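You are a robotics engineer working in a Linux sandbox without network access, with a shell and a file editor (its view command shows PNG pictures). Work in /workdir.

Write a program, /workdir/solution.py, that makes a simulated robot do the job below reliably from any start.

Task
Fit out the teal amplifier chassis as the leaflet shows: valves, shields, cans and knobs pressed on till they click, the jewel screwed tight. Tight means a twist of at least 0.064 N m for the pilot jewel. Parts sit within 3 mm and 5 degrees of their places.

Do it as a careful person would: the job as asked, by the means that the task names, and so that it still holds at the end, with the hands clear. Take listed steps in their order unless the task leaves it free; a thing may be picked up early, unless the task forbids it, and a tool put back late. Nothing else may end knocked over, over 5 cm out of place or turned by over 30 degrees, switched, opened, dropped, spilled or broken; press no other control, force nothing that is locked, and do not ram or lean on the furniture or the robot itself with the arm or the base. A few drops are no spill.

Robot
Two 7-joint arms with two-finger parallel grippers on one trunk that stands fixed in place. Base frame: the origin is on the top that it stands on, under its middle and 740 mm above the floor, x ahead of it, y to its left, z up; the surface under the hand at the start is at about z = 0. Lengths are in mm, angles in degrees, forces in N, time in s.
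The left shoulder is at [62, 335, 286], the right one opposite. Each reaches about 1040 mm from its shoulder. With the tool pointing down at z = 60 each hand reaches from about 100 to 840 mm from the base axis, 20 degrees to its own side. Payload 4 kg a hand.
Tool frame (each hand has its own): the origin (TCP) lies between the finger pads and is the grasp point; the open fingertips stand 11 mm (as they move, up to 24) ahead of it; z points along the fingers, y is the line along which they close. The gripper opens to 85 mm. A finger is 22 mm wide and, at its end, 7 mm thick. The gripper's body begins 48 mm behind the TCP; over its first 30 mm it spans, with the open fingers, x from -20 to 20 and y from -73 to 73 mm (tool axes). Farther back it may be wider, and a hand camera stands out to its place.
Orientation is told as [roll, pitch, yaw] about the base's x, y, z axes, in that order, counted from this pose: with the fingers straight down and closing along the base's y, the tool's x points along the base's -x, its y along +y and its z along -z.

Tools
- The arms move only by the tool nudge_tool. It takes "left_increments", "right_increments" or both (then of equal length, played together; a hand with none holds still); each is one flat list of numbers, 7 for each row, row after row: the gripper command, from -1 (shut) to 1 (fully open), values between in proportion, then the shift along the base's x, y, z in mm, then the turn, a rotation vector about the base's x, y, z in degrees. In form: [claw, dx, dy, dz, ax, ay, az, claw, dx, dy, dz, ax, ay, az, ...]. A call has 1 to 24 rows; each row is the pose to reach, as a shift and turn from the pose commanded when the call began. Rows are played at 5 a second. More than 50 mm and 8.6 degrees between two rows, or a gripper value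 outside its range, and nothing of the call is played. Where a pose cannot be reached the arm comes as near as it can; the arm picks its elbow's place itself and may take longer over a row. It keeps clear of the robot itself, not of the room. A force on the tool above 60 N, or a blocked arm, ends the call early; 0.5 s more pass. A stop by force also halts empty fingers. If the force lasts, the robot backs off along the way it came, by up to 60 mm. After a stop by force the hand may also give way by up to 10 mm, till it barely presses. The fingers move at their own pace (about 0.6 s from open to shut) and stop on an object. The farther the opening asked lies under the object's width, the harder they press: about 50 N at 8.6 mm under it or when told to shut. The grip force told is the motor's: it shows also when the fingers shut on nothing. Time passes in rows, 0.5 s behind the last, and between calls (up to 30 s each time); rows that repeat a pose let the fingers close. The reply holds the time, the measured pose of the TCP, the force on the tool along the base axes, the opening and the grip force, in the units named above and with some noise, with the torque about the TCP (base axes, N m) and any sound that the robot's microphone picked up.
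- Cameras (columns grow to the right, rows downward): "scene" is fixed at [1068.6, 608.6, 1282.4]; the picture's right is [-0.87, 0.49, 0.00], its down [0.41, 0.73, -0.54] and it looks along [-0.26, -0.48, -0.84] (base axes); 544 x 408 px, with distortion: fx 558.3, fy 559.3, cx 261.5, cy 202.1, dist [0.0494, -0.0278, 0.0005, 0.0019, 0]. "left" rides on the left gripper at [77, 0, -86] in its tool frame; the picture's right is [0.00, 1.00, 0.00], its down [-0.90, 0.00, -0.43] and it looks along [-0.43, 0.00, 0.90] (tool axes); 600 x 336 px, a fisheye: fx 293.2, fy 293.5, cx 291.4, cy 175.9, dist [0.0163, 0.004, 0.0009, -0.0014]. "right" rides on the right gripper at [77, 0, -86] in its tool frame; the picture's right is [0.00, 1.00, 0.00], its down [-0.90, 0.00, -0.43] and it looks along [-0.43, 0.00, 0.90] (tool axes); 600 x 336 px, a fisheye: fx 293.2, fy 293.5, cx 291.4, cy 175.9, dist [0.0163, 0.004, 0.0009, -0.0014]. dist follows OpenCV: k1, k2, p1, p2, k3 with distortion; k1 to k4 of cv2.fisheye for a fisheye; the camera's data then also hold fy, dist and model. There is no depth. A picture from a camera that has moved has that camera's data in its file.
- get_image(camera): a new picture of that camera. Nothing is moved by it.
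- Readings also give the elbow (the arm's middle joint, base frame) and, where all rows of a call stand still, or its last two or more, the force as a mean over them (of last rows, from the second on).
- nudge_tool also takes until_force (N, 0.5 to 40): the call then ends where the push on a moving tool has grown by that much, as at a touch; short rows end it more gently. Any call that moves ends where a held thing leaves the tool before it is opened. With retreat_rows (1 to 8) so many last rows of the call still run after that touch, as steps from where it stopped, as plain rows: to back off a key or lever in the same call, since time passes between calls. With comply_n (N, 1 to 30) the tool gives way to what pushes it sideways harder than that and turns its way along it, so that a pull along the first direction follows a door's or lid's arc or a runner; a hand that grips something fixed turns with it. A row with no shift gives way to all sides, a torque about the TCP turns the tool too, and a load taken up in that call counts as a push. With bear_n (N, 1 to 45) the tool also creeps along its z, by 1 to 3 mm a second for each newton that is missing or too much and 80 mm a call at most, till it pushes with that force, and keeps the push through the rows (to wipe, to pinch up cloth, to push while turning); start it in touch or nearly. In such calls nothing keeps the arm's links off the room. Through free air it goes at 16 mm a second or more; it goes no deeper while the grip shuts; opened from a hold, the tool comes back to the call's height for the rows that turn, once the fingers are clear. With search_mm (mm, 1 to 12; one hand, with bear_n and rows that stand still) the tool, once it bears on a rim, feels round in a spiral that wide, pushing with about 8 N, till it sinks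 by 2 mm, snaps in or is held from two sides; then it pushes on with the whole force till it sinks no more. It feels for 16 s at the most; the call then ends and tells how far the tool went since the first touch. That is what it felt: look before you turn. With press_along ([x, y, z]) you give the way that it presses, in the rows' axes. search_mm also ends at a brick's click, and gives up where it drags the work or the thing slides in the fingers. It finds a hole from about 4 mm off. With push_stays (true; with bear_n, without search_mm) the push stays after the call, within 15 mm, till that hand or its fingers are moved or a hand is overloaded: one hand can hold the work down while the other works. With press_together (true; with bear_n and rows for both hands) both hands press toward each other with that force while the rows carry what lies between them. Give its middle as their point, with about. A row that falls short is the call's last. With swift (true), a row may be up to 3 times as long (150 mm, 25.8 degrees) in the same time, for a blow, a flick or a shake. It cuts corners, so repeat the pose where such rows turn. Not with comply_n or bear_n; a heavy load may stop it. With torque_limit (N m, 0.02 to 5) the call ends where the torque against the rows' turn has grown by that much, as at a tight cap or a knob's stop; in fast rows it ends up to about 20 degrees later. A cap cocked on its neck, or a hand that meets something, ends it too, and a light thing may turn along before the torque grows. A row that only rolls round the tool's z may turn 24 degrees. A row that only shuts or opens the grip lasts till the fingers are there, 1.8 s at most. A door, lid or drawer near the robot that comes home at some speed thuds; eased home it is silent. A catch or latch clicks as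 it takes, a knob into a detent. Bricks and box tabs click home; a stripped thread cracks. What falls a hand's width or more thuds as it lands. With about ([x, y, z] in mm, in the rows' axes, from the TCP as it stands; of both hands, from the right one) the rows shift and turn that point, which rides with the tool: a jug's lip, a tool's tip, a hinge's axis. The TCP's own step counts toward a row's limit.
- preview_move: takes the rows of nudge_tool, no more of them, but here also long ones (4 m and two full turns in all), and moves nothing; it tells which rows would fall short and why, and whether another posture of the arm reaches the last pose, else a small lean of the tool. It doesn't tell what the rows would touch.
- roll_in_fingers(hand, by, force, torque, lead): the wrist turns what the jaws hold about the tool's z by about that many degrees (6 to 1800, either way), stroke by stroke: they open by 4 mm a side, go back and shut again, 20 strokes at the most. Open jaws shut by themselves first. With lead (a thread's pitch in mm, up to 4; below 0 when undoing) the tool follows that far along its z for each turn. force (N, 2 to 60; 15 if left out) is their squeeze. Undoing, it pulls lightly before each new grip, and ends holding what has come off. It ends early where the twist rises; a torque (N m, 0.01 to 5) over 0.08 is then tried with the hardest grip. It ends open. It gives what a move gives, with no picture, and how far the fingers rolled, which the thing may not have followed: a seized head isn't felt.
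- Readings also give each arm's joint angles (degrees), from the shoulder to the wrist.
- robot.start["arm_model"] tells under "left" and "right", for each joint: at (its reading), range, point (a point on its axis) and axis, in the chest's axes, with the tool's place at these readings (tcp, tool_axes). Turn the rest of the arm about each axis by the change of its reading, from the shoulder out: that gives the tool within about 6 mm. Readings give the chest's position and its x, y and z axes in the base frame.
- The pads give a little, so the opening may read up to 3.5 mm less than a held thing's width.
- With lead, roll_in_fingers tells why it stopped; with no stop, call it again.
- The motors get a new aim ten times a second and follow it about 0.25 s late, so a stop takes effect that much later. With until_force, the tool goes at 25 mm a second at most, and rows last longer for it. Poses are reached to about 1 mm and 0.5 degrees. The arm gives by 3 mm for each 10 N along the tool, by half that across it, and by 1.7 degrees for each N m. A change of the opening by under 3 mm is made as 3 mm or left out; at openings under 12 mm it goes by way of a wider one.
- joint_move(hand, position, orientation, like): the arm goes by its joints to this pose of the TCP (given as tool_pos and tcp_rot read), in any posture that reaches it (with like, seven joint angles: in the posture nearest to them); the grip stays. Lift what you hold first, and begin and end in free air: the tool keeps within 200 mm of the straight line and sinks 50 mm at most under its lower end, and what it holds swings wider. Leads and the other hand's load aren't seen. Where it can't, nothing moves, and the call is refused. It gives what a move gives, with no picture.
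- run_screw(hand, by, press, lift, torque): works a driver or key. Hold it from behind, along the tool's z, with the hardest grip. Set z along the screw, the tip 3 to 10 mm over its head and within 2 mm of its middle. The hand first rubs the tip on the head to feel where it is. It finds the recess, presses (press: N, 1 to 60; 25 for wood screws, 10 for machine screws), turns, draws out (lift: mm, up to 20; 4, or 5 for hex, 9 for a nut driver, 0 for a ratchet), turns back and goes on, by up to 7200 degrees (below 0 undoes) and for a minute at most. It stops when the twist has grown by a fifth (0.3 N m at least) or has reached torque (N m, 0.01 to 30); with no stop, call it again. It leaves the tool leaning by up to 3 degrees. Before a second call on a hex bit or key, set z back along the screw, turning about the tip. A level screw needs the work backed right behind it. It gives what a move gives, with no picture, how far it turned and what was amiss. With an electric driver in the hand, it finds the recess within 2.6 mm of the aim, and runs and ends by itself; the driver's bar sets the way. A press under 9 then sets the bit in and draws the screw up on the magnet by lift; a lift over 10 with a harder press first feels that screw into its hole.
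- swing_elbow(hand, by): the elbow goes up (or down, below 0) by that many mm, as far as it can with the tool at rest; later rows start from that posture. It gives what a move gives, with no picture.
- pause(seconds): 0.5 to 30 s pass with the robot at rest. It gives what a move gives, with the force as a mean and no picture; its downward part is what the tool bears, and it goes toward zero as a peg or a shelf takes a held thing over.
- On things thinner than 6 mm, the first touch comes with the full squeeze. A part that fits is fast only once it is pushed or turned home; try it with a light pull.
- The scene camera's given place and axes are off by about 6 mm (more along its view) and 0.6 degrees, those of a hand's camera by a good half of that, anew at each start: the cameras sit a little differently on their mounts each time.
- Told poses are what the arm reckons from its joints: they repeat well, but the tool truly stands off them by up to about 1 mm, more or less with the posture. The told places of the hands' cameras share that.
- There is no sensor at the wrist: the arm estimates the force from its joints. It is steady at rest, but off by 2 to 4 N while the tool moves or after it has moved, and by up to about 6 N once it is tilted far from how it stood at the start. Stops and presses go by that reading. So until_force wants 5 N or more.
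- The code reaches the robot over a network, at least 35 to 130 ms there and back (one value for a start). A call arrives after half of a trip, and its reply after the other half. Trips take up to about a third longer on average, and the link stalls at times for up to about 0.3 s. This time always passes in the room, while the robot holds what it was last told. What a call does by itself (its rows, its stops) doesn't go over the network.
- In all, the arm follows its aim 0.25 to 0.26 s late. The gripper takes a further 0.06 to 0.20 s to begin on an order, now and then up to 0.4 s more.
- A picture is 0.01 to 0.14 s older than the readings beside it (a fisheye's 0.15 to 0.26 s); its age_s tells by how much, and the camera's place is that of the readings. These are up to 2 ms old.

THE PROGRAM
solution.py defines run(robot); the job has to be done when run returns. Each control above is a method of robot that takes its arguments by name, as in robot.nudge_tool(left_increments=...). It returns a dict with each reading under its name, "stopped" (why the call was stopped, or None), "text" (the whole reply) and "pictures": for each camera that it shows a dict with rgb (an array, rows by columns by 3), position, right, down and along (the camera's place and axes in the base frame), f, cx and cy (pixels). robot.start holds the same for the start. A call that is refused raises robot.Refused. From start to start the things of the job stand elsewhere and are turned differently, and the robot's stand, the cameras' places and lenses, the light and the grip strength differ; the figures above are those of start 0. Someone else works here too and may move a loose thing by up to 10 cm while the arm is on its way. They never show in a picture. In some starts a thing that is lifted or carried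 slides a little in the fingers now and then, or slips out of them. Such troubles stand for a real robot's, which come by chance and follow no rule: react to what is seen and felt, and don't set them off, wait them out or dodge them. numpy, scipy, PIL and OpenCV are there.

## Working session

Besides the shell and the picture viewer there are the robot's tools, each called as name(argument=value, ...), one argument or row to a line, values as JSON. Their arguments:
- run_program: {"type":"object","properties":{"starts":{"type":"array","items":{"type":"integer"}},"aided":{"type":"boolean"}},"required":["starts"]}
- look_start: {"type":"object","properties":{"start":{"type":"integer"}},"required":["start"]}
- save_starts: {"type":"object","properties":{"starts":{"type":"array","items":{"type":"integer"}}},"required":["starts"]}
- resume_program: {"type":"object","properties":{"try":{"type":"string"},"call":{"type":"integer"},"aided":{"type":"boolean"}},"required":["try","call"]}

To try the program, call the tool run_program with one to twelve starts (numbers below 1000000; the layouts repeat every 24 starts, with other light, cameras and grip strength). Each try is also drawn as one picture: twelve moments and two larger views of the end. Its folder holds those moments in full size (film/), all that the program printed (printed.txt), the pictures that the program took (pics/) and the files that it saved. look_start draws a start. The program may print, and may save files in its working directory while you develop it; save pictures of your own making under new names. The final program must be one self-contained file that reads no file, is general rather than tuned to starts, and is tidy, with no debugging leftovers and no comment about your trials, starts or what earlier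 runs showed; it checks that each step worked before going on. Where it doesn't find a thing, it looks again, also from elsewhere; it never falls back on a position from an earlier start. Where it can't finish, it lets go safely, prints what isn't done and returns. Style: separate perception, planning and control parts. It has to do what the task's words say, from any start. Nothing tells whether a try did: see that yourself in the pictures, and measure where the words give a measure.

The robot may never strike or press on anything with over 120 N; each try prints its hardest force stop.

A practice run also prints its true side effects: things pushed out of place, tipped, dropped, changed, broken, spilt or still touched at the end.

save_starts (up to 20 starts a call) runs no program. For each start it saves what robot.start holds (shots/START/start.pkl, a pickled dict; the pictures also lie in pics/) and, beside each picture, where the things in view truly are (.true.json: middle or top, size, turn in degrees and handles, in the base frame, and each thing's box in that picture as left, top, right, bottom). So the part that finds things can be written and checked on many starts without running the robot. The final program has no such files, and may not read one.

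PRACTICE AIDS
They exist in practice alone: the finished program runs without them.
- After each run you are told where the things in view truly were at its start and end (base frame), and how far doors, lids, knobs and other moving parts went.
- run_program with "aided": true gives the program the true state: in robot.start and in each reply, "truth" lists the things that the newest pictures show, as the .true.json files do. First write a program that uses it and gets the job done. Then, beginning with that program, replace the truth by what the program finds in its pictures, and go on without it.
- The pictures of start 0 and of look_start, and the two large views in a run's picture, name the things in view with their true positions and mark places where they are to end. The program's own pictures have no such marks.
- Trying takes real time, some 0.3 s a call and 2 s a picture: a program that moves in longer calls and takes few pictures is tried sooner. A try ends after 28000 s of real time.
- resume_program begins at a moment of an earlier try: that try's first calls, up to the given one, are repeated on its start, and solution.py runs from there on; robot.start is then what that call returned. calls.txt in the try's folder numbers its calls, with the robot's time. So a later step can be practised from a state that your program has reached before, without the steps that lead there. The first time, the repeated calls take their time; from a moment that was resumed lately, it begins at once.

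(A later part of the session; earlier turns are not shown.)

```bash
cd /workdir/src; cat a_models.py b1_camera.py b2_network.py
```

```text
"""Fit out the valve amplifier chassis as its leaflet shows.

The file has five parts: models of the things, perception, planning, control and the job itself.
The table of the segmentation network's weights closes it. Lengths are in mm, angles in degrees,
forces in N. Poses are 4 x 4 matrices in the base frame.
"""
import base64
import collections
import contextlib
import functools
import itertools
import lzma
from dataclasses import dataclass, field

import cv2
import numpy as np
from scipy.optimize import least_squares
from scipy.spatial.transform import Rotation

# ======================================================================================
# Models
# ======================================================================================

UP = np.array([0.0, 0.0, 1.0])
TOOL_DOWN = np.diag([-1.0, 1.0, -1.0])


def unit(v):
    v = np.asarray(v, float)
    return v / np.maximum(np.linalg.norm(v, axis=-1, keepdims=True), 1e-9)


def dot(a, b):
    return np.sum(a * b, axis=-1)


def angle_between(a, b):
    return np.degrees(np.arccos(np.clip(dot(unit(a), unit(b)), -1, 1)))


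def wrap(angle):
    return (angle + 180) % 360 - 180


def heading_of(vector):
    return np.degrees(np.arctan2(vector[..., 1], vector[..., 0]))


def turn(axis, angle):
    """Rotation matrices about an axis; the angle may be an array."""
    vectors = np.asarray(angle, float)[..., None] * unit(axis)
    return Rotation.from_rotvec(vectors.reshape(-1, 3), degrees=True).as_matrix().reshape(vectors.shape + (3,))


def turn_vector(rotation):
    return Rotation.from_matrix(rotation).as_rotvec(degrees=True)


def pose_of(position, rotation):
    position, rotation = np.asarray(position, float), np.asarray(rotation, float)
    pose = np.zeros(np.broadcast_shapes(position.shape[:-1], rotation.shape[:-2]) + (4, 4))
    pose[..., :3, :3], pose[..., :3, 3], pose[..., 3, 3] = rotation, position, 1
    return pose


def shifted(pose, offset):
    return pose_of(pose[..., :3, 3] + offset, pose[..., :3, :3])


def apply(pose, points):
    return np.asarray(points, float) @ np.swapaxes(pose[..., :3, :3], -1, -2) + pose[..., None, :3, 3]


def frame_along(axis):
    """A rotation whose z is the axis and whose y is level."""
    level = np.cross(UP, axis)
    y = unit(level) if np.linalg.norm(level) > 1e-6 else np.array([0.0, 1.0, 0.0])
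    return np.stack([np.cross(y, axis), y, axis], axis=-1)


@dataclass(frozen=True, eq=False)
class Kind:
    """A solid of revolution: convex pieces, each a list of (height over the foot, radius)."""
    name: str
    pieces: tuple
    plug: float = 0.0
    hold: tuple = (0.0, 0.0)
    width: float = 0.0

    @property
    def length(self):
        return self.pieces[-1][-1][0]

    @property
    def radius(self):
        return max(r for piece in self.pieces for _, r in piece)


RECTIFIER = Kind("rectifier valve", (((0, 9), (11, 9)), ((11, 16.3), (31, 16.3)),
                                     ((31, 15.6), (67, 15.6), (73, 12.5), (77.5, 7), (79, 2))), 11, (11, 68), 32)
POWER_VALVE = Kind("power valve", (((0, 9), (11, 9)), ((11, 18.5), (31, 18.5)),
                                   ((31, 18), (78, 18), (85, 14.5), (91, 8), (93, 2))), 11, (11, 80), 37)
SMALL_VALVE = Kind("small valve", (((0, 5.5), (7, 5.5)), ((7, 9.8), (45, 9.8), (50, 7.5), (53, 3), (55, 0.8))),
                   7, (7, 46), 20)
SHIELD = Kind("valve shield", (((0, 13.4), (62, 13.4)),), 0, (0, 62), 27)
CAN = Kind("capacitor can", (((0, 9), (11, 9)), ((11, 15.7), (59, 15.7))), 11, (11, 59), 31.5)
KNOB = Kind("control knob", (((0, 13.3), (3, 13.3)), ((3, 11.6), (20, 10.8))), 0, (3, 20), 24)
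JEWEL = Kind("pilot jewel", (((0, 11), (13, 11)), ((13, 9.6), (17, 9.2), (20.5, 5.5), (22, 1))), 0, (0, 15), 23)
BIG_SOCKET = Kind("big socket", (((0, 16.6),),))
SMALL_SOCKET = Kind("small socket", (((0, 11.3),),))
SHAFT = Kind("shaft", (((0, 6), (3, 6)), ((3, 3), (15, 3))))
STUD = Kind("stud", (((0, 10), (3, 10)), ((3, 4.5), (11, 4.5))))
BIG_RING = Kind("big holder ring", (((0, 19), (12, 19)),))
SMALL_RING = Kind("small holder ring", (((0, 15.5), (8, 15.5)),))
LEAD_PLUG = Kind("test lead's plug", (((0, 2.5), (15, 5.5)), ((15, 7.3), (49, 7.3)), ((49, 3.2), (79, 3.2))))
PART_KINDS = (RECTIFIER, POWER_VALVE, SMALL_VALVE, SHIELD, CAN, KNOB, JEWEL)
KINDS = PART_KINDS + (BIG_SOCKET, SMALL_SOCKET, SHAFT, STUD, BIG_RING, SMALL_RING, LEAD_PLUG)
MOUNT_FOOT = {BIG_SOCKET: 69.0, SMALL_SOCKET: 65.0, SHAFT: 57.0, STUD: 57.0}


@dataclass(eq=False)
class Body:
    """A thing of some kind in its place; the axis runs from its foot to its top."""
    kind: Kind
    centre: np.ndarray
    axis: np.ndarray = field(default_factory=UP.copy)
    sureness: float = 0.0
    evidence: int = 0

    def at(self, height):
        return self.centre + (np.asarray(height, float)[..., None] - self.kind.length / 2) * self.axis

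    @property
    def tilt(self):
        return float(angle_between(self.axis, UP))

    @property
    def rests_flat(self):
        return abs(wrap(4 * self.tilt)) < 6

    @property
    def frame(self):
        return pose_of(self.centre, frame_along(self.axis))

    def span(self, direction):
        """The body's extent along its axis or across it, whichever is nearer to a direction."""
        return self.kind.length if abs(self.axis @ direction) > 0.7 else 2 * self.kind.radius

    def overlaps(self, other):
        """Whether two bodies lie so deep in each other that they cannot both be there."""
        own, others = (body.at(np.linspace(0.25, 0.75, 7) * body.kind.length) for body in (self, other))
        return np.linalg.norm(own[:, None] - others, axis=-1).min() < 0.6 * (self.kind.radius + other.kind.radius)

    def moved(self, pose):
        return Body(self.kind, apply(pose, [self.centre])[0], pose[:3, :3] @ self.axis)


def level_pose(x, y, yaw):
    return pose_of(np.stack(np.broadcast_arrays(x, y, 0.0), axis=-1), turn(UP, yaw))


def standing(kind, foot):
    return Body(kind, np.asarray(foot, float) + UP * kind.length / 2)


def lying(kind, point, heading):
    return Body(kind, np.asarray(point, float) + UP * kind.width / 2, turn(UP, heading)[:, 0])


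class Obstacles:
    """Boxes, given as (pose, half size), and bodies, with the distance of spheres from them."""

    def __init__(self, boxes=(), bodies=()):
        self.solids = [(pose, np.asarray(half, float)) for pose, half in boxes]
        for body in bodies:
            for piece in body.kind.pieces:
                low, high = piece[0][0], piece[-1][0]
                self.solids.append((pose_of(body.at((low + high) / 2), frame_along(body.axis)),
                                    np.array([max(r for _, r in piece), (high - low) / 2])))

    def distances(self, centres, radii, enough=15.0):
        """Each sphere's distance from the nearest solid, up to `enough`."""
        points = np.ascontiguousarray(centres.reshape(-1, 3).T, np.float32)
        radii = np.broadcast_to(radii, centres.shape[:-1]).astype(np.float32).ravel()
        result = np.full(len(radii), enough, np.float32)
        low, high = (points - radii).min(axis=1, initial=np.inf), (points + radii).max(axis=1, initial=-np.inf)
        for pose, half in self.solids:
            middle, bound = pose[:3, 3], abs(pose[:3, :3]) @ (half if len(half) == 3 else half[[0, 0, 1]]) + enough
            if np.all(middle + bound > low) and np.all(middle - bound < high):
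                near = np.flatnonzero(points[2] - radii < np.float32(middle[2] + bound[2]))
                for k in (0, 1):
                    near = near[abs(points[k, near] - middle[k]) - radii[near] < bound[k]]
                local = abs(pose[:3, :3].T @ (points[:, near] - middle[:, None]))
                out = (local if len(half) == 3 else np.array([np.hypot(*local[:2]), local[2]])) - half[:, None]
                distance = np.linalg.norm(np.maximum(out, 0), axis=0) + np.minimum(out.max(axis=0), 0)
                result[near] = np.minimum(result[near], distance - radii[near])
        return result.reshape(centres.shape[:-1])

    def gap(self, poses, spheres, enough=15.0):
        """For each pose, the least distance of the spheres (x, y, z, radius) that ride with it."""
        batches = np.array_split(poses.reshape(-1, 4, 4), poses.size // 20000 + 1)
        gaps = [self.distances(apply(batch, spheres[:, :3]), spheres[:, 3], enough).min(axis=-1) for batch in batches]
        return np.concatenate(gaps).reshape(poses.shape[:-2])


BOARD_TOP = 12.0
DECK_TOP = 57.0
# Boxes of the chassis in its own frame, as (middle, half size): the deck and two transformers.
CHASSIS_BOXES = (((0, 0, 34.5), (185, 100, 22.5)), ((-139, 68, 84.5), (32, 23, 27.5)), ((148.5, 68, 84.5), (25, 23, 27.5)))


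@dataclass(frozen=True)
class Place:
    """A place on the deck: the part that goes there, the mount that takes it, and the seated foot's height."""
    kind: Kind
    mount: Kind
    xy: tuple
    seat: float

    @property
    def rim(self):
        """How high over its seat the part stands when it misses the mount's mouth."""
        return MOUNT_FOOT[self.mount] + self.mount.length - self.seat

    @property
    def seated(self):
        return standing(self.kind, (*self.xy, self.seat))


SMALL_XY = ((0, 2), (62, 2), (124, 2))
LEAFLET_STEPS = (
    (Place(RECTIFIER, BIG_SOCKET, (-56, 66), 58),) + tuple(Place(POWER_VALVE, BIG_SOCKET, (x, 66), 58) for x in (12, 80)),
    tuple(Place(SMALL_VALVE, SMALL_SOCKET, xy, 58) for xy in SMALL_XY),
    tuple(Place(SHIELD, SMALL_SOCKET, xy, 57) for xy in SMALL_XY),
    tuple(Place(CAN, BIG_SOCKET, (x, -4), 58) for x in (-140, -72)),
    (Place(JEWEL, STUD, (-140, -66), 59.5),) + tuple(Place(KNOB, SHAFT, (x, -62), 60) for x in (-50, 12, 74, 136)),
)
PART_COUNT = sum(map(len, LEAFLET_STEPS))
MOUNTS = {place.xy: standing(place.mount, (*place.xy, MOUNT_FOOT[place.mount])) for step in LEAFLET_STEPS for place in step}

# The board in its own frame: half its size and the rings that it carries.
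BOARD_HALF = (158.0, 379.0, 6.0)
BOARD_RINGS = [standing(BIG_RING if y < 0 or (x, y) == (-115, 260) else SMALL_RING, (x, y, BOARD_TOP))
               for x in (-115, -40) for y in (-335, -260, 260, 335)]
LEAFLET_HALF, LEAFLET_LEAN = (6.0, 211.0, 148.5), 27.0
LEAD_THICKNESS = 4.0

FULL_OPENING = 85.0
PAD_LENGTH = 37.5
PAD_HALF_WIDTH = 11.0
CAMERA_IN_TOOL = pose_of([77, 0, -86], np.array([[0, 1, 0], [-0.9029, 0, -0.4298], [-0.4298, 0, 0.9029]]).T)


def tip_ahead(opening):
    """How far the fingertips stand ahead of the TCP; the fingers swing on 57 mm links."""
    return 24.3 - 57 + np.sqrt(57 ** 2 - (opening / 2 - 5.4) ** 2)


# ======================================================================================
# Perception
# ======================================================================================

def small_pose(values):
    """A pose from a shift and a rotation vector."""
    return pose_of(values[:3], Rotation.from_rotvec(values[3:], degrees=True).as_matrix())


class Fisheye:
    """The lens of a hand camera; points and rays are in the camera's axes."""

    def __init__(self, picture):
        self.focal = np.array([picture["f"], picture["fy"]])
        self.middle = np.array([picture["cx"], picture["cy"]])
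        self.terms = np.append(picture["dist"][::-1], 1)

    def project(self, points):
        off_axis = np.arctan2(np.linalg.norm(points[..., :2], axis=-1), points[..., 2])
        bent = off_axis * np.polyval(self.terms, off_axis ** 2)
        return unit(points[..., :2]) * bent[..., None] * self.focal + self.middle

    def rays(self, pixels):
        flat = (pixels - self.middle) / self.focal
        off_axis = bent = np.linalg.norm(flat, axis=-1, keepdims=True)
        for _ in range(5):
            off_axis = bent / np.polyval(self.terms, off_axis ** 2)
        return np.concatenate([unit(flat) * np.sin(off_axis), np.cos(off_axis)], axis=-1)


def finger_mask(lens, mount, opening, shape, load=None):
    """The pixels that the hand's own fingers may cover, and a load between them (in the tool's frame)."""
    tip, half = tip_ahead(opening), opening / 2
    blocks = ([(x, half + y, tip - back) for x in (-12, 12) for y, back in ((-0.5, -1), (8, -1), (15, 7), (-0.5, 39), (15, 39))],
              [(x, half + y, tip - back) for x in (-15, 15) for y, back in ((-1, 36), (16, 32), (30, 42), (32, 56), (0, 56))],
              [(x, y, z) for x in (-20, 20) for y, z in ((half - 1, tip - 38), (half + 12, tip - 38), (4, -70), (30, -70))],
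              [(x, y, z) for x in (-12, 12) for y, z in ((half + 28, tip - 42), (half, tip - 50), (30, -80),
                                                         (62 + opening / 7, -62 - opening / 5))])
    if load:
        corners = np.array(list(itertools.product((-1, 1), repeat=3)))
        blocks += (apply(load.frame, corners * np.add([load.kind.radius, load.kind.radius, load.kind.length / 2], 4)),)
    mask = np.zeros(shape, np.uint8)
    for block in blocks:
        for side in (1, -1):
            corners = apply(np.linalg.inv(CAMERA_IN_TOOL @ mount), np.array(block) * [1, side, 1])
            cv2.fillConvexPoly(mask, cv2.convexHull(np.round(lens.project(corners)).astype(np.int32)), 1)
    return cv2.dilate(mask, np.ones((5, 5))) > 0


# The network is a small U-net. A layer adds to its input ("same"), halves the picture ("down") or
# doubles it ("up"), and has so many filters, each of which is used in four quarter turns.
LAYERS = (("same", 8), ("down", 12), ("same", 12), ("down", 16), ("same", 16), ("down", 20), ("same", 20), ("same", 20),
          ("up", 16), ("same", 16), ("up", 12), ("same", 12), ("up", 8), ("same", 8), ("same", 8))
CLASSES = ("background",) + KINDS + ("leaflet", "cloth")


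@functools.cache
def network_filters():
    """The filters and biases: of the first layer, of LAYERS, and of the four outputs from coarse to fine."""
    widths = [8] + [width for _, width in LAYERS]
    shapes = [(4, 4, 3, 1, 8)] + [(3, 3, a, 4, b) for a, b in itertools.pairwise(widths)]
    shapes += [(1, 1, width, 4, len(CLASSES) + 3) for width in (20, 16, 12, 8)]
    data, offset, filters = lzma.decompress(base64.b85decode("".join(WEIGHTS.split()))), 0, []
    for shape in shapes:
        numbers = np.frombuffer(data, "<f4", 1 + shape[-1], offset)
        steps = np.frombuffer(data, np.int8, int(np.prod(shape)), offset + numbers.nbytes)
        offset += numbers.nbytes + steps.nbytes
        copies = [np.rot90(np.roll(steps.reshape(shape) * numbers[0], k, 3), k) for k in range(4)]
        filters.append((np.stack(copies, axis=-1).reshape(*shape[:2], -1, 4 * shape[-1]), np.repeat(numbers[1:], 4)))
    return filters


def convolve(maps, weights, bias, stride=1):
    padded = np.pad(maps, ((1, 1), (1, 1), (0, 0)))
    rows, columns = maps.shape[:2]
    result = np.tile(bias, (rows // stride, columns // stride, 1))
    for i, j in np.ndindex(weights.shape[:2]):
        result += padded[i:i + rows:stride, j:j + columns:stride] @ weights[i, j]
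    return result


def read_out(fields):
    """Output fields, each in four quarter turns, as plain levels and, from the last two, the two parts of two arrows."""
    fields = fields.reshape(*fields.shape[:-1], -1, 4)
    arrows = (fields[..., -2:, [0, 3]] - fields[..., -2:, [2, 1]]) / 2
    return np.concatenate([fields[..., :-2, :].mean(axis=-1), arrows[..., 0, :], arrows[..., 1, :]], axis=-1)


def segment(rgb):
    """For each cell of 2 x 2 pixels: the chance of each class, the way to its thing's middle and that thing's axis."""
    filters = network_filters()
    outputs = iter(filters[-4:])
    maps, skipped, total = convolve((np.sqrt(rgb / np.float32(255)) - 0.6) * 4, *filters[0], stride=2), [], 0
    for (step, _), layer in zip(LAYERS, filters[1:]):
        active = np.maximum(maps, 0)
        if step == "same":
            maps = maps + convolve(active, *layer)
        elif step == "down":
            skipped.append(maps)
            maps = convolve(cv2.resize(active, None, fx=0.5, fy=0.5), *layer)
        else:
            total = cv2.resize(total + active @ read_out(next(outputs)[0][0, 0]), None, fx=2, fy=2)
            maps = skipped.pop() + convolve(active, *layer).repeat(2, axis=0).repeat(2, axis=1)
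    weights, bias = next(outputs)
    total += np.maximum(maps, 0) @ read_out(weights[0, 0]) + read_out(bias)
    odds = np.exp(total[..., :-5] - total[..., :-5].max(axis=-1, keepdims=True))
    return odds / odds.sum(axis=-1, keepdims=True), total[..., -4:-2] * 8, total[..., [-2, -1, -5]]
```

```bash
cd /workdir/src; cat b3_view.py b4_fit.py b5_bench.py
```

```text
PIXELS_PER_MM = 1.5


@dataclass(eq=False)
class Camera:
    """A hand camera. The mount is its true pose in its told one."""
    mount: np.ndarray = field(default_factory=lambda: np.eye(4))


@dataclass(eq=False)
class Sighting:
    """A thing in one view: its cells by kind, the ray to its middle and its axis (short where unsure)."""
    view: "View"
    cells: np.ndarray
    local_ray: np.ndarray
    local_axis: np.ndarray

    @property
    def kind(self):
        return KINDS[int(np.argmax(self.cells))]

    @property
    def ray(self):
        return self.view.pose[:3, :3] @ self.local_ray

    @property
    def axis(self):
        return self.view.pose[:3, :3] @ self.local_axis

    def at_height(self, z):
        return self.view.eye + self.ray * (z - self.view.eye[2]) / min(self.ray[2], -0.01)


class View:
    """What the network finds in a hand camera's picture of things that lie at about some distance."""

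    def __init__(self, picture, camera, opening, distance, load=None):
        self.camera, self.lens, self.range = camera, Fisheye(picture), 1.7 * distance
        axes = np.column_stack([picture["right"], picture["down"], picture["along"]])
        self.told = pose_of(picture["position"], Rotation.from_matrix(axes).as_matrix())
        rgb = np.ascontiguousarray(picture["rgb"])
        scale = min(PIXELS_PER_MM * distance / picture["f"], 1.4)
        size = [16 * round(pixels * scale / 16) for pixels in rgb.shape[1::-1]]
        chances, to_middle, axes = segment(cv2.resize(rgb, size, interpolation=cv2.INTER_AREA if scale < 0.9 else cv2.INTER_LINEAR))
        self.cell = 2 * np.divide(rgb.shape[1::-1], size)
        hidden = finger_mask(self.lens, camera.mount, opening, rgb.shape[:2], load) | (cv2.blur(rgb, (5, 5)).max(axis=-1) < 3)
        self.clear = cv2.resize(hidden.astype(np.float32), chances.shape[1::-1], interpolation=cv2.INTER_AREA) == 0
        self.clear[[0, -1]] = self.clear[:, [0, -1]] = False
        cells = np.dstack(np.indices(self.clear.shape)[::-1])
        self.part_chance = chances[..., 1:1 + len(PART_KINDS)].sum(axis=-1)
        fixture_chance = chances[..., 1:1 + len(KINDS)].sum(axis=-1) - self.part_chance
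        self.sightings, self.outlines = [], {}
        for loose, chance, usable in ((True, self.part_chance, self.clear),
                                      (False, fixture_chance, self.clear & (self.part_chance < 0.3))):
            inside = usable & (chance > 0.5)
            self.sightings += self._group((cells + to_middle)[inside], chances[inside], axes[inside])
            self.outlines[loose] = self._trace(chance, usable, cells, cells + to_middle)
        self.percent = np.round(100 * chances).astype(np.uint8)

    @property
    def pose(self):
        return self.told @ self.camera.mount

    @property
    def eye(self):
        return self.pose[:3, 3]

    def _rays(self, cells):
        return self.lens.rays((cells + 0.5) * self.cell - 0.5)

    def _group(self, votes, chances, axes):
        """Things are where many cells agree on a middle."""
        margin = 12
        heap = np.zeros(np.add(self.clear.shape, 2 * margin), np.float32)
        np.add.at(heap, tuple(np.clip(np.round(votes[:, ::-1]).astype(int) + margin, 0, np.subtract(heap.shape, 1)).T), 1)
        heap = cv2.GaussianBlur(heap, (0, 0), 2)
        peaks = np.argwhere((heap == cv2.dilate(heap, np.ones((9, 9)))) & (heap > 0.35))[:, ::-1] - margin
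        if not len(peaks):
            return []
        distances = np.linalg.norm(votes[:, None] - peaks, axis=-1)
        sightings = []
        for k in range(len(peaks)):
            members = (distances.argmin(axis=1) == k) & (distances[:, k] < 7)
            if members.sum() >= 12:
                ray = self._rays(np.median(votes[members], axis=0))
                to_ray = turn(np.cross(UP, ray), angle_between(UP, ray))
                sightings.append(Sighting(self, chances[members, 1:1 + len(KINDS)].sum(axis=0), ray,
                                          to_ray @ axes[members].mean(axis=0)))
        return sightings

    def _trace(self, chance, usable, cells, votes):
        """Rays to where the chance passes one half, and to the middle of the thing that each point belongs to."""
        points, middles = [], []
        for a, b in itertools.permutations((slice(1, None), slice(None, -1))):
            for inner, outer in ((a, b), ((slice(None), a), (slice(None), b))):
                edge = usable[inner] & usable[outer] & (chance[inner] > 0.5) & (chance[outer] <= 0.5)
                share = (chance[inner][edge] - 0.5) / (chance[inner][edge] - chance[outer][edge])
                points.append(cells[inner][edge] + share[:, None] * (cells[outer][edge] - cells[inner][edge]))
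                middles.append(votes[inner][edge])
        return self._rays(np.concatenate(points)), self._rays(np.concatenate(middles))

    def sample(self, values, points):
        """A map's values where points appear, and whether each point is within range and in the picture's clear part."""
        local = (np.asarray(points) - self.eye) @ self.pose[:3, :3]
        cells = np.clip((self.lens.project(local) + 0.5) / self.cell, 0, np.subtract(self.clear.shape[::-1], 1)).astype(int)
        rows, columns = cells[..., 1], cells[..., 0]
        return values[rows, columns], self.clear[rows, columns] & (np.linalg.norm(local, axis=-1) < self.range)

    def chance_of(self, name):
        return self.percent[..., CLASSES.index(name)] / np.float32(100)

    def outline_near(self, body, reach, most=70):
        """Rays (camera axes) of the outline points that belong to a body and lie within reach of its outline."""
        rays, middles = self.outlines[body.kind in PART_KINDS]
        local = body.moved(np.linalg.inv(self.pose))
        rays = rays[np.linalg.norm(middles * np.linalg.norm(local.centre) - local.centre, axis=1)
                    < reach + 6 + body.kind.length / 6]
        rays = rays[abs(outline_gap(local, np.zeros(3), rays)) < reach]
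        return rays[np.linspace(0, len(rays) - 1, min(len(rays), most)).astype(int)]


def outline_gap(body, eyes, rays):
    """How far each ray passes outside a body's outline; below 0 it meets the body."""
    around = np.linspace(0, 2 * np.pi, 32, endpoint=False)
    across = unit(np.cross(rays, body.axis + 1e-6))
    lengthwise = np.cross(rays, across)
    foot = body.at(0) - eyes
    beside = dot(across, foot)[:, None] * np.cos(around) + dot(lengthwise, foot)[:, None] * np.sin(around)
    rise = (lengthwise @ body.axis)[:, None] * np.sin(around)
    girth = np.sqrt(np.maximum(1 - rise ** 2, 0))
    extents = [functools.reduce(np.maximum, (height * rise + radius * girth for height, radius in piece))
               for piece in body.kind.pieces]
    return np.min([-(beside + extent).min(axis=1) for extent in extents], axis=0)


def fit_outlines(build, spread, views, reaches=(6, 2.5)):
    """Fit the values, from zero, for which the bodies of build(values) match the outlines in the views.

    The spread tells how far each value is expected to be from zero. Returns the values and
    the number of outline points that they explain.
    """
    values, explained = np.zeros(len(spread)), 0
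    for reach in reaches:
        traced = [[view.outline_near(body, reach) for view in views] for body in build(values)]
        count = sum(len(rays) for per_view in traced for rays in per_view)

        def misfit(trial):
            bodies, poses = build(trial), [view.pose for view in views]
            gaps = [outline_gap(body, np.repeat([pose[:3, 3] for pose in poses], [len(rays) for rays in per_view], axis=0),
                                np.concatenate([rays @ pose[:3, :3].T for rays, pose in zip(per_view, poses)]))
                    for body, per_view in zip(bodies, traced)]
            gaps = np.concatenate(gaps) / (reach / 5)
            return np.concatenate([np.sign(gaps) * np.sqrt(np.log1p(gaps ** 2)) * reach / 5, trial / spread])

        if count < 8:
            return values, 0
        result = least_squares(misfit, values, x_scale=spread, ftol=1e-3, max_nfev=12)
        values, explained = result.x, int(np.sum(abs(result.fun[:count]) < 0.7))
    build(values)
    return values, explained


def fit_body(body, views, spread=(6, 6, 6, 20, 20), **options):
    """A body fitted to its outlines, and the number of points that it explains."""
    frame = frame_along(body.axis)

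    def build(values):
        return [Body(body.kind, body.centre + values[:3], unit(frame @ [*np.radians(values[3:]), 1]))]

    values, explained = fit_outlines(build, np.array(spread, float), views, **options)
    return build(values)[0], explained


def meeting_point(sightings):
    """The point nearest to the sightings' rays, and its largest distance from one of them."""
    across = np.array([np.eye(3) - np.outer(s.ray, s.ray) for s in sightings])
    eyes = np.array([s.view.eye for s in sightings])
    point = np.linalg.lstsq(across.sum(axis=0), np.einsum("nij,nj->i", across, eyes), rcond=None)[0]
    return point, np.linalg.norm(np.einsum("nij,nj->ni", across, point - eyes), axis=1).max()


def match_sightings(sightings):
    """Group the sightings of one thing from different views, the best borne out groups first."""
    eyes, rays = np.array([s.view.eye for s in sightings]), np.array([s.ray for s in sightings])
    shares = unit([s.cells for s in sightings])
    groups = []
    for i, j in itertools.combinations(range(len(sightings)), 2):
        if shares[i] @ shares[j] < 0.4 or sightings[i].view is sightings[j].view or angle_between(rays[i], rays[j]) < 10:
            continue
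        point, miss = meeting_point([sightings[i], sightings[j]])
        if miss < 5 and 0 < point[2] < 125:
            misses = np.linalg.norm(np.cross(point - eyes, rays), axis=1)
            near = [k for k in np.argsort(-misses) if misses[k] < 8 and shares[k] @ (shares[i] + shares[j]) > 0.6]
            group = list({sightings[k].view: k for k in near}.values())
            groups.append((np.sum(1 - misses[group] / 12) - max(point[2] - 35, 0) / 200, group))
    free, result = set(range(len(sightings))), []
    for _, group in sorted(groups, reverse=True):
        if len(group) > 1 and free.issuperset(group):
            free -= set(group)
            result.append([sightings[k] for k in group])
    return result


def body_from(group, views):
    """The body that a group of sightings shows; its `sureness` tells how clear it is which end is its foot."""
    kind = KINDS[int(np.argmax(sum(s.cells for s in group)))]
    centre, voted = meeting_point(group)[0], sum(s.axis for s in group)
    start = Body(kind, centre, unit(voted))
    if np.linalg.norm(voted) < 0.75 * len(group):
        trials = [start] + [Body(kind, centre, turn(UP, yaw)[:, 0]) for yaw in range(0, 180, 20)]
        start = max(trials, key=lambda trial: sum(len(view.outline_near(trial, 2.5, 1000)) for view in views))
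    body, explained = fit_body(start, views)
    if body.axis @ voted < 0:
        body, explained = fit_body(Body(kind, body.centre, -body.axis), views)
    body.sureness, body.evidence = float(body.axis @ voted), explained
    return body


def find_layout(template, views):
    """The level pose in which most of a template's bodies are sighted, and how many of them are."""
    heights = {body.kind: body.centre[2] for body in template}
    sightings = [s for view in views for s in view.sightings if s.kind in heights and s.ray[2] < -0.45]
    if len(sightings) < 2:
        return None, 0
    points = np.array([s.at_height(heights[s.kind])[:2] for s in sightings])
    own = np.array([body.centre[:2] for body in template])
    alike = np.array([[s.kind is body.kind for body in template] for s in sightings])
    best = (0, None, None)
    for yaw in range(0, 360, 2):
        origins = (points[:, None] - own @ turn(UP, yaw)[:2, :2].T)[alike]
        support = np.maximum(1 - np.sum((origins[:, None] - origins) ** 2, axis=-1) / 14 ** 2, 0)
        k = np.argmax(support.sum(axis=1))
        if support[k].sum() > best[0]:
            best = (support[k].sum(), level_pose(*np.average(origins, 0, support[k]), yaw), support[k] > 0)
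    return best[1], len(set(np.nonzero(alike)[1][best[2]]))


def fit_layout(pose, template, views, cameras=(), reaches=(8, 4, 2)):
    """Refine a template's level pose and, with it, the mounts of some cameras. Also returns the points explained."""
    mounts = [camera.mount for camera in cameras]

    def build(values):
        for k, camera in enumerate(cameras):
            camera.mount = mounts[k] @ small_pose(values[3 + 6 * k:9 + 6 * k])
        return [body.moved(pose @ level_pose(*values[:3])) for body in template]

    values, explained = fit_outlines(build, np.array([5, 5, 2] + [4, 4, 4, 0.6, 0.6, 0.6] * len(cameras)), views, reaches)
    return pose @ level_pose(*values[:3]), explained


def centred_in_hand(body, tool):
    """A body in the tool's frame, once the closing fingers have drawn it to their middle."""
    local = body.moved(np.linalg.inv(tool))
    return Body(body.kind, local.centre * [1, 0, 1], unit(local.axis * ([0, 1, 0] if abs(local.axis[1]) > 0.7 else [1, 0, 1])))


def find_held(expected, view, tool):
    """The part between the fingers in the tool's frame, where it may have slid or swung; None if it doesn't show."""
    pivot, across = expected.centre - expected.axis * (expected.axis @ (expected.centre - [0, 0, 12])), np.cross([0, 1, 0], expected.axis)

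    def build(values):
        swing = turn([0, 1, 0], values[2])
        centre = pivot + swing @ (expected.centre - pivot) + values[0] * expected.axis + values[1] * across
        return [Body(expected.kind, centre + [0, values[3], 0], swing @ expected.axis).moved(tool)]

    values, explained = fit_outlines(build, np.array([1.0, 0.4, 1.0, 0.3]), [view], (8, 4, 2))
    held = build(values)[0].moved(np.linalg.inv(tool))
    return Body(held.kind, held.centre * [1, 0, 1], held.axis, evidence=explained) if explained > 15 else None


def settle(body, views):
    """A body that nearly stands or lies on the table, the board or the deck is taken to do so exactly."""
    for level in (0, BOARD_TOP, DECK_TOP):
        spot = (*body.centre[:2], level)
        for ideal, turns in ((standing(body.kind, spot), 0.01), (lying(body.kind, spot, heading_of(body.axis)), 10)):
            if abs(ideal.centre[2] - body.centre[2]) < 2.2 and angle_between(ideal.axis, body.axis) < 3 + 500 / body.kind.length:
                fitted = fit_body(ideal, views, (3, 3, 0.01, 0.01, turns), reaches=(2.5,))[0]
                return Body(body.kind, fitted.centre, fitted.axis, body.sureness, body.evidence)
    return body


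def find_leaflet(views):
    """The box of the leaflet, which leans back from an edge on the table."""
    shares = np.array(list(itertools.product([0], *[(-1.12, -0.92, -0.4, 0, 0.4, 0.92, 1.12)] * 2)))
    signs = np.where(abs(shares).max(axis=1) < 1, 1, -1)
    lean = pose_of(np.zeros(3), turn([0, 1, 0], -LEAFLET_LEAN)) @ pose_of(UP * LEAFLET_HALF[2], np.eye(3))
    trials = np.array(list(itertools.product(range(150, 850, 40), range(-400, 401, 50), range(-80, 81, 10))), float)
    for step in (12, 4, 1.5, 0):
        poses = level_pose(*trials.T) @ lean
        points, votes = apply(poses, shares * LEAFLET_HALF), 0
        for view in views:
            chance, shown = view.sample(view.chance_of("leaflet"), points)
            votes = votes + (shown * (chance - 0.3 * (signs > 0))) @ signs
        trials = trials[np.argmax(votes)] + np.array(list(itertools.product(range(-3, 4), repeat=3))) * [step, step, step / 4]
    return [(poses[np.argmax(votes)], LEAFLET_HALF)] if votes.max() > 12 else []


def find_cloth(views):
    """Boxes, strip by strip and layer upon layer, round the space that the views show to be filled with cloth."""
    columns = np.array(list(itertools.product(range(60, 1000, 10), range(-700, 700, 10))), np.float32)
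    boxes = []
    for height in range(15, 230, 30):
        points = np.column_stack([columns, np.full(len(columns), height)])
        chances, shown = np.array([view.sample(view.chance_of("cloth"), points) for view in views]).transpose(1, 0, 2)
        columns = columns[(chances * shown).sum(axis=0) > np.maximum(0.75 * shown.sum(axis=0), 1.3)]
        for strip in np.unique(columns[:, 0] // 20):
            members = columns[columns[:, 0] // 20 == strip]
            low, high = members.min(axis=0), members.max(axis=0)
            boxes.append((pose_of((*(low + high) / 2, height), np.eye(3)), (*(high - low) / 2 + 9, 22)))
    return boxes


class Bench:
    """What is known of the workplace: the poses of chassis and board, the scenery, the loose things and the fitted parts."""

    def __init__(self):
        self.chassis = self.board = None
        self.scenery, self.loose, self.fitted = [], [], []

    @property
    def part_count(self):
        return len(self.fitted) + sum(body.kind in PART_KINDS for body in self.loose)

    def seat(self, place):
        return place.seated.moved(self.chassis)

    def is_over_deck(self, point):
        local = apply(np.linalg.inv(self.chassis), [point])[0]
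        return local[2] > DECK_TOP and np.all(abs(local[:2]) < CHASSIS_BOXES[0][1][:2])

    def landmarks(self):
        """What shows at each of the chassis' places, in its own frame."""
        return list({**MOUNTS, **{place.xy: place.seated for place in self.fitted}}.values())

    def chassis_boxes(self):
        return [(self.chassis @ pose_of(middle, np.eye(3)), half) for middle, half in CHASSIS_BOXES]

    def obstacles(self, without=None, floor=True):
        boxes = self.chassis_boxes() + self.scenery
        if floor:
            boxes += [(pose_of((0, 0, LEAD_THICKNESS - 500), np.eye(3)), (2000, 2000, 500)),
                      (shifted(self.board, UP * BOARD_HALF[2]), BOARD_HALF)]
        bodies = [body.moved(self.chassis) for body in self.landmarks()] + [ring.moved(self.board) for ring in BOARD_RINGS]
        return Obstacles(boxes, bodies + [body for body in self.loose if body is not without])

    def locate(self, views):
        """Find the chassis, the board and the scenery in views of the whole bench. False if one of the first two is missing."""
        (chassis, landmarks), (board, rings) = find_layout(self.landmarks(), views), find_layout(BOARD_RINGS, views)
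        if landmarks < 7 or rings < 4:
            return False
        self.chassis = fit_layout(chassis, self.landmarks(), views)[0]
        self.board = fit_layout(board, BOARD_RINGS, views)[0]
        self.scenery = find_leaflet(views) + find_cloth(views)
        return True

    def refit_chassis(self, view):
        """Refine the chassis' pose by a close view. False if the view shows that the chassis stands elsewhere."""
        pose, explained = fit_layout(self.chassis, self.landmarks(), [view], reaches=(8, 3, 1.5))
        bare, shown = view.sample(view.chance_of("background"), apply(pose, [body.centre for body in self.landmarks()]))
        if shown.sum() > 1 and bare[shown].mean() > 0.6:
            return False
        if explained > 50:
            self.chassis = pose
        return True

    def check_fitted(self, views):
        """Strike out the fitted parts whose mounts the views show to be bare."""
        for place in list(self.fitted):
            mouth = MOUNTS[place.xy].moved(self.chassis).at(place.mount.length)
            chances = [chance for chance, shown in (view.sample(view.chance_of(place.mount), mouth) for view in views) if shown]
            if sum(chance > 0.7 for chance in chances) >= max(2, 0.3 * len(chances)):
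                self.fitted.remove(place)

    def _backing(self, body, views):
        """For each view that shows a body's place, how well it bears the body out."""
        points = body.at(np.array([0.3, 0.5, 0.7]) * body.kind.length)
        screen, result = Obstacles(self.chassis_boxes() + self.scenery), []
        for view in views:
            chance, shown = view.sample(view.part_chance if body.kind in PART_KINDS else view.chance_of(body.kind), points)
            sight = body.centre + np.arange(15, 150, 8)[:, None] * unit(view.eye - body.centre)
            if shown[1] and screen.distances(sight, 0).min() > 0:
                result.append(chance[shown].mean())
        return result

    def update(self, views):
        """Take in the loose things that the views show, and forget those that they show to be gone. Returns the former."""
        sightings = [s for view in views for s in view.sightings
                     if s.kind in (*PART_KINDS, LEAD_PLUG) and np.linalg.norm(s.at_height(60) - view.eye) < view.range]
        taken = [body.moved(self.chassis) for body in self.landmarks() if body.kind in PART_KINDS]
        found = []
        for group in match_sightings(sightings):
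            body = settle(body_from(group, [s.view for s in group]), [s.view for s in group])
            backing = self._backing(body, views)
            rivals = [other for other in taken if (body.kind, other.kind) != (SHIELD, SMALL_VALVE)] + found
            if body.evidence > 30 and backing and np.mean(backing) > 0.55 and not any(map(body.overlaps, rivals)):
                found.append(body)
        for old in self.loose:
            for body in filter(old.overlaps, found):
                if body.kind is old.kind:
                    body.sureness += np.clip(old.sureness, 0, 0.7) * (body.axis @ old.axis)
                    body.axis, body.sureness = np.copysign(1, body.sureness) * body.axis, abs(body.sureness)
        kept = [(old, self._backing(old, views)) for old in self.loose if not any(map(old.overlaps, found))]
        self.loose = found + [old for old, backing in kept if len(backing) < 2 or max(backing) > 0.5]
        return found
```

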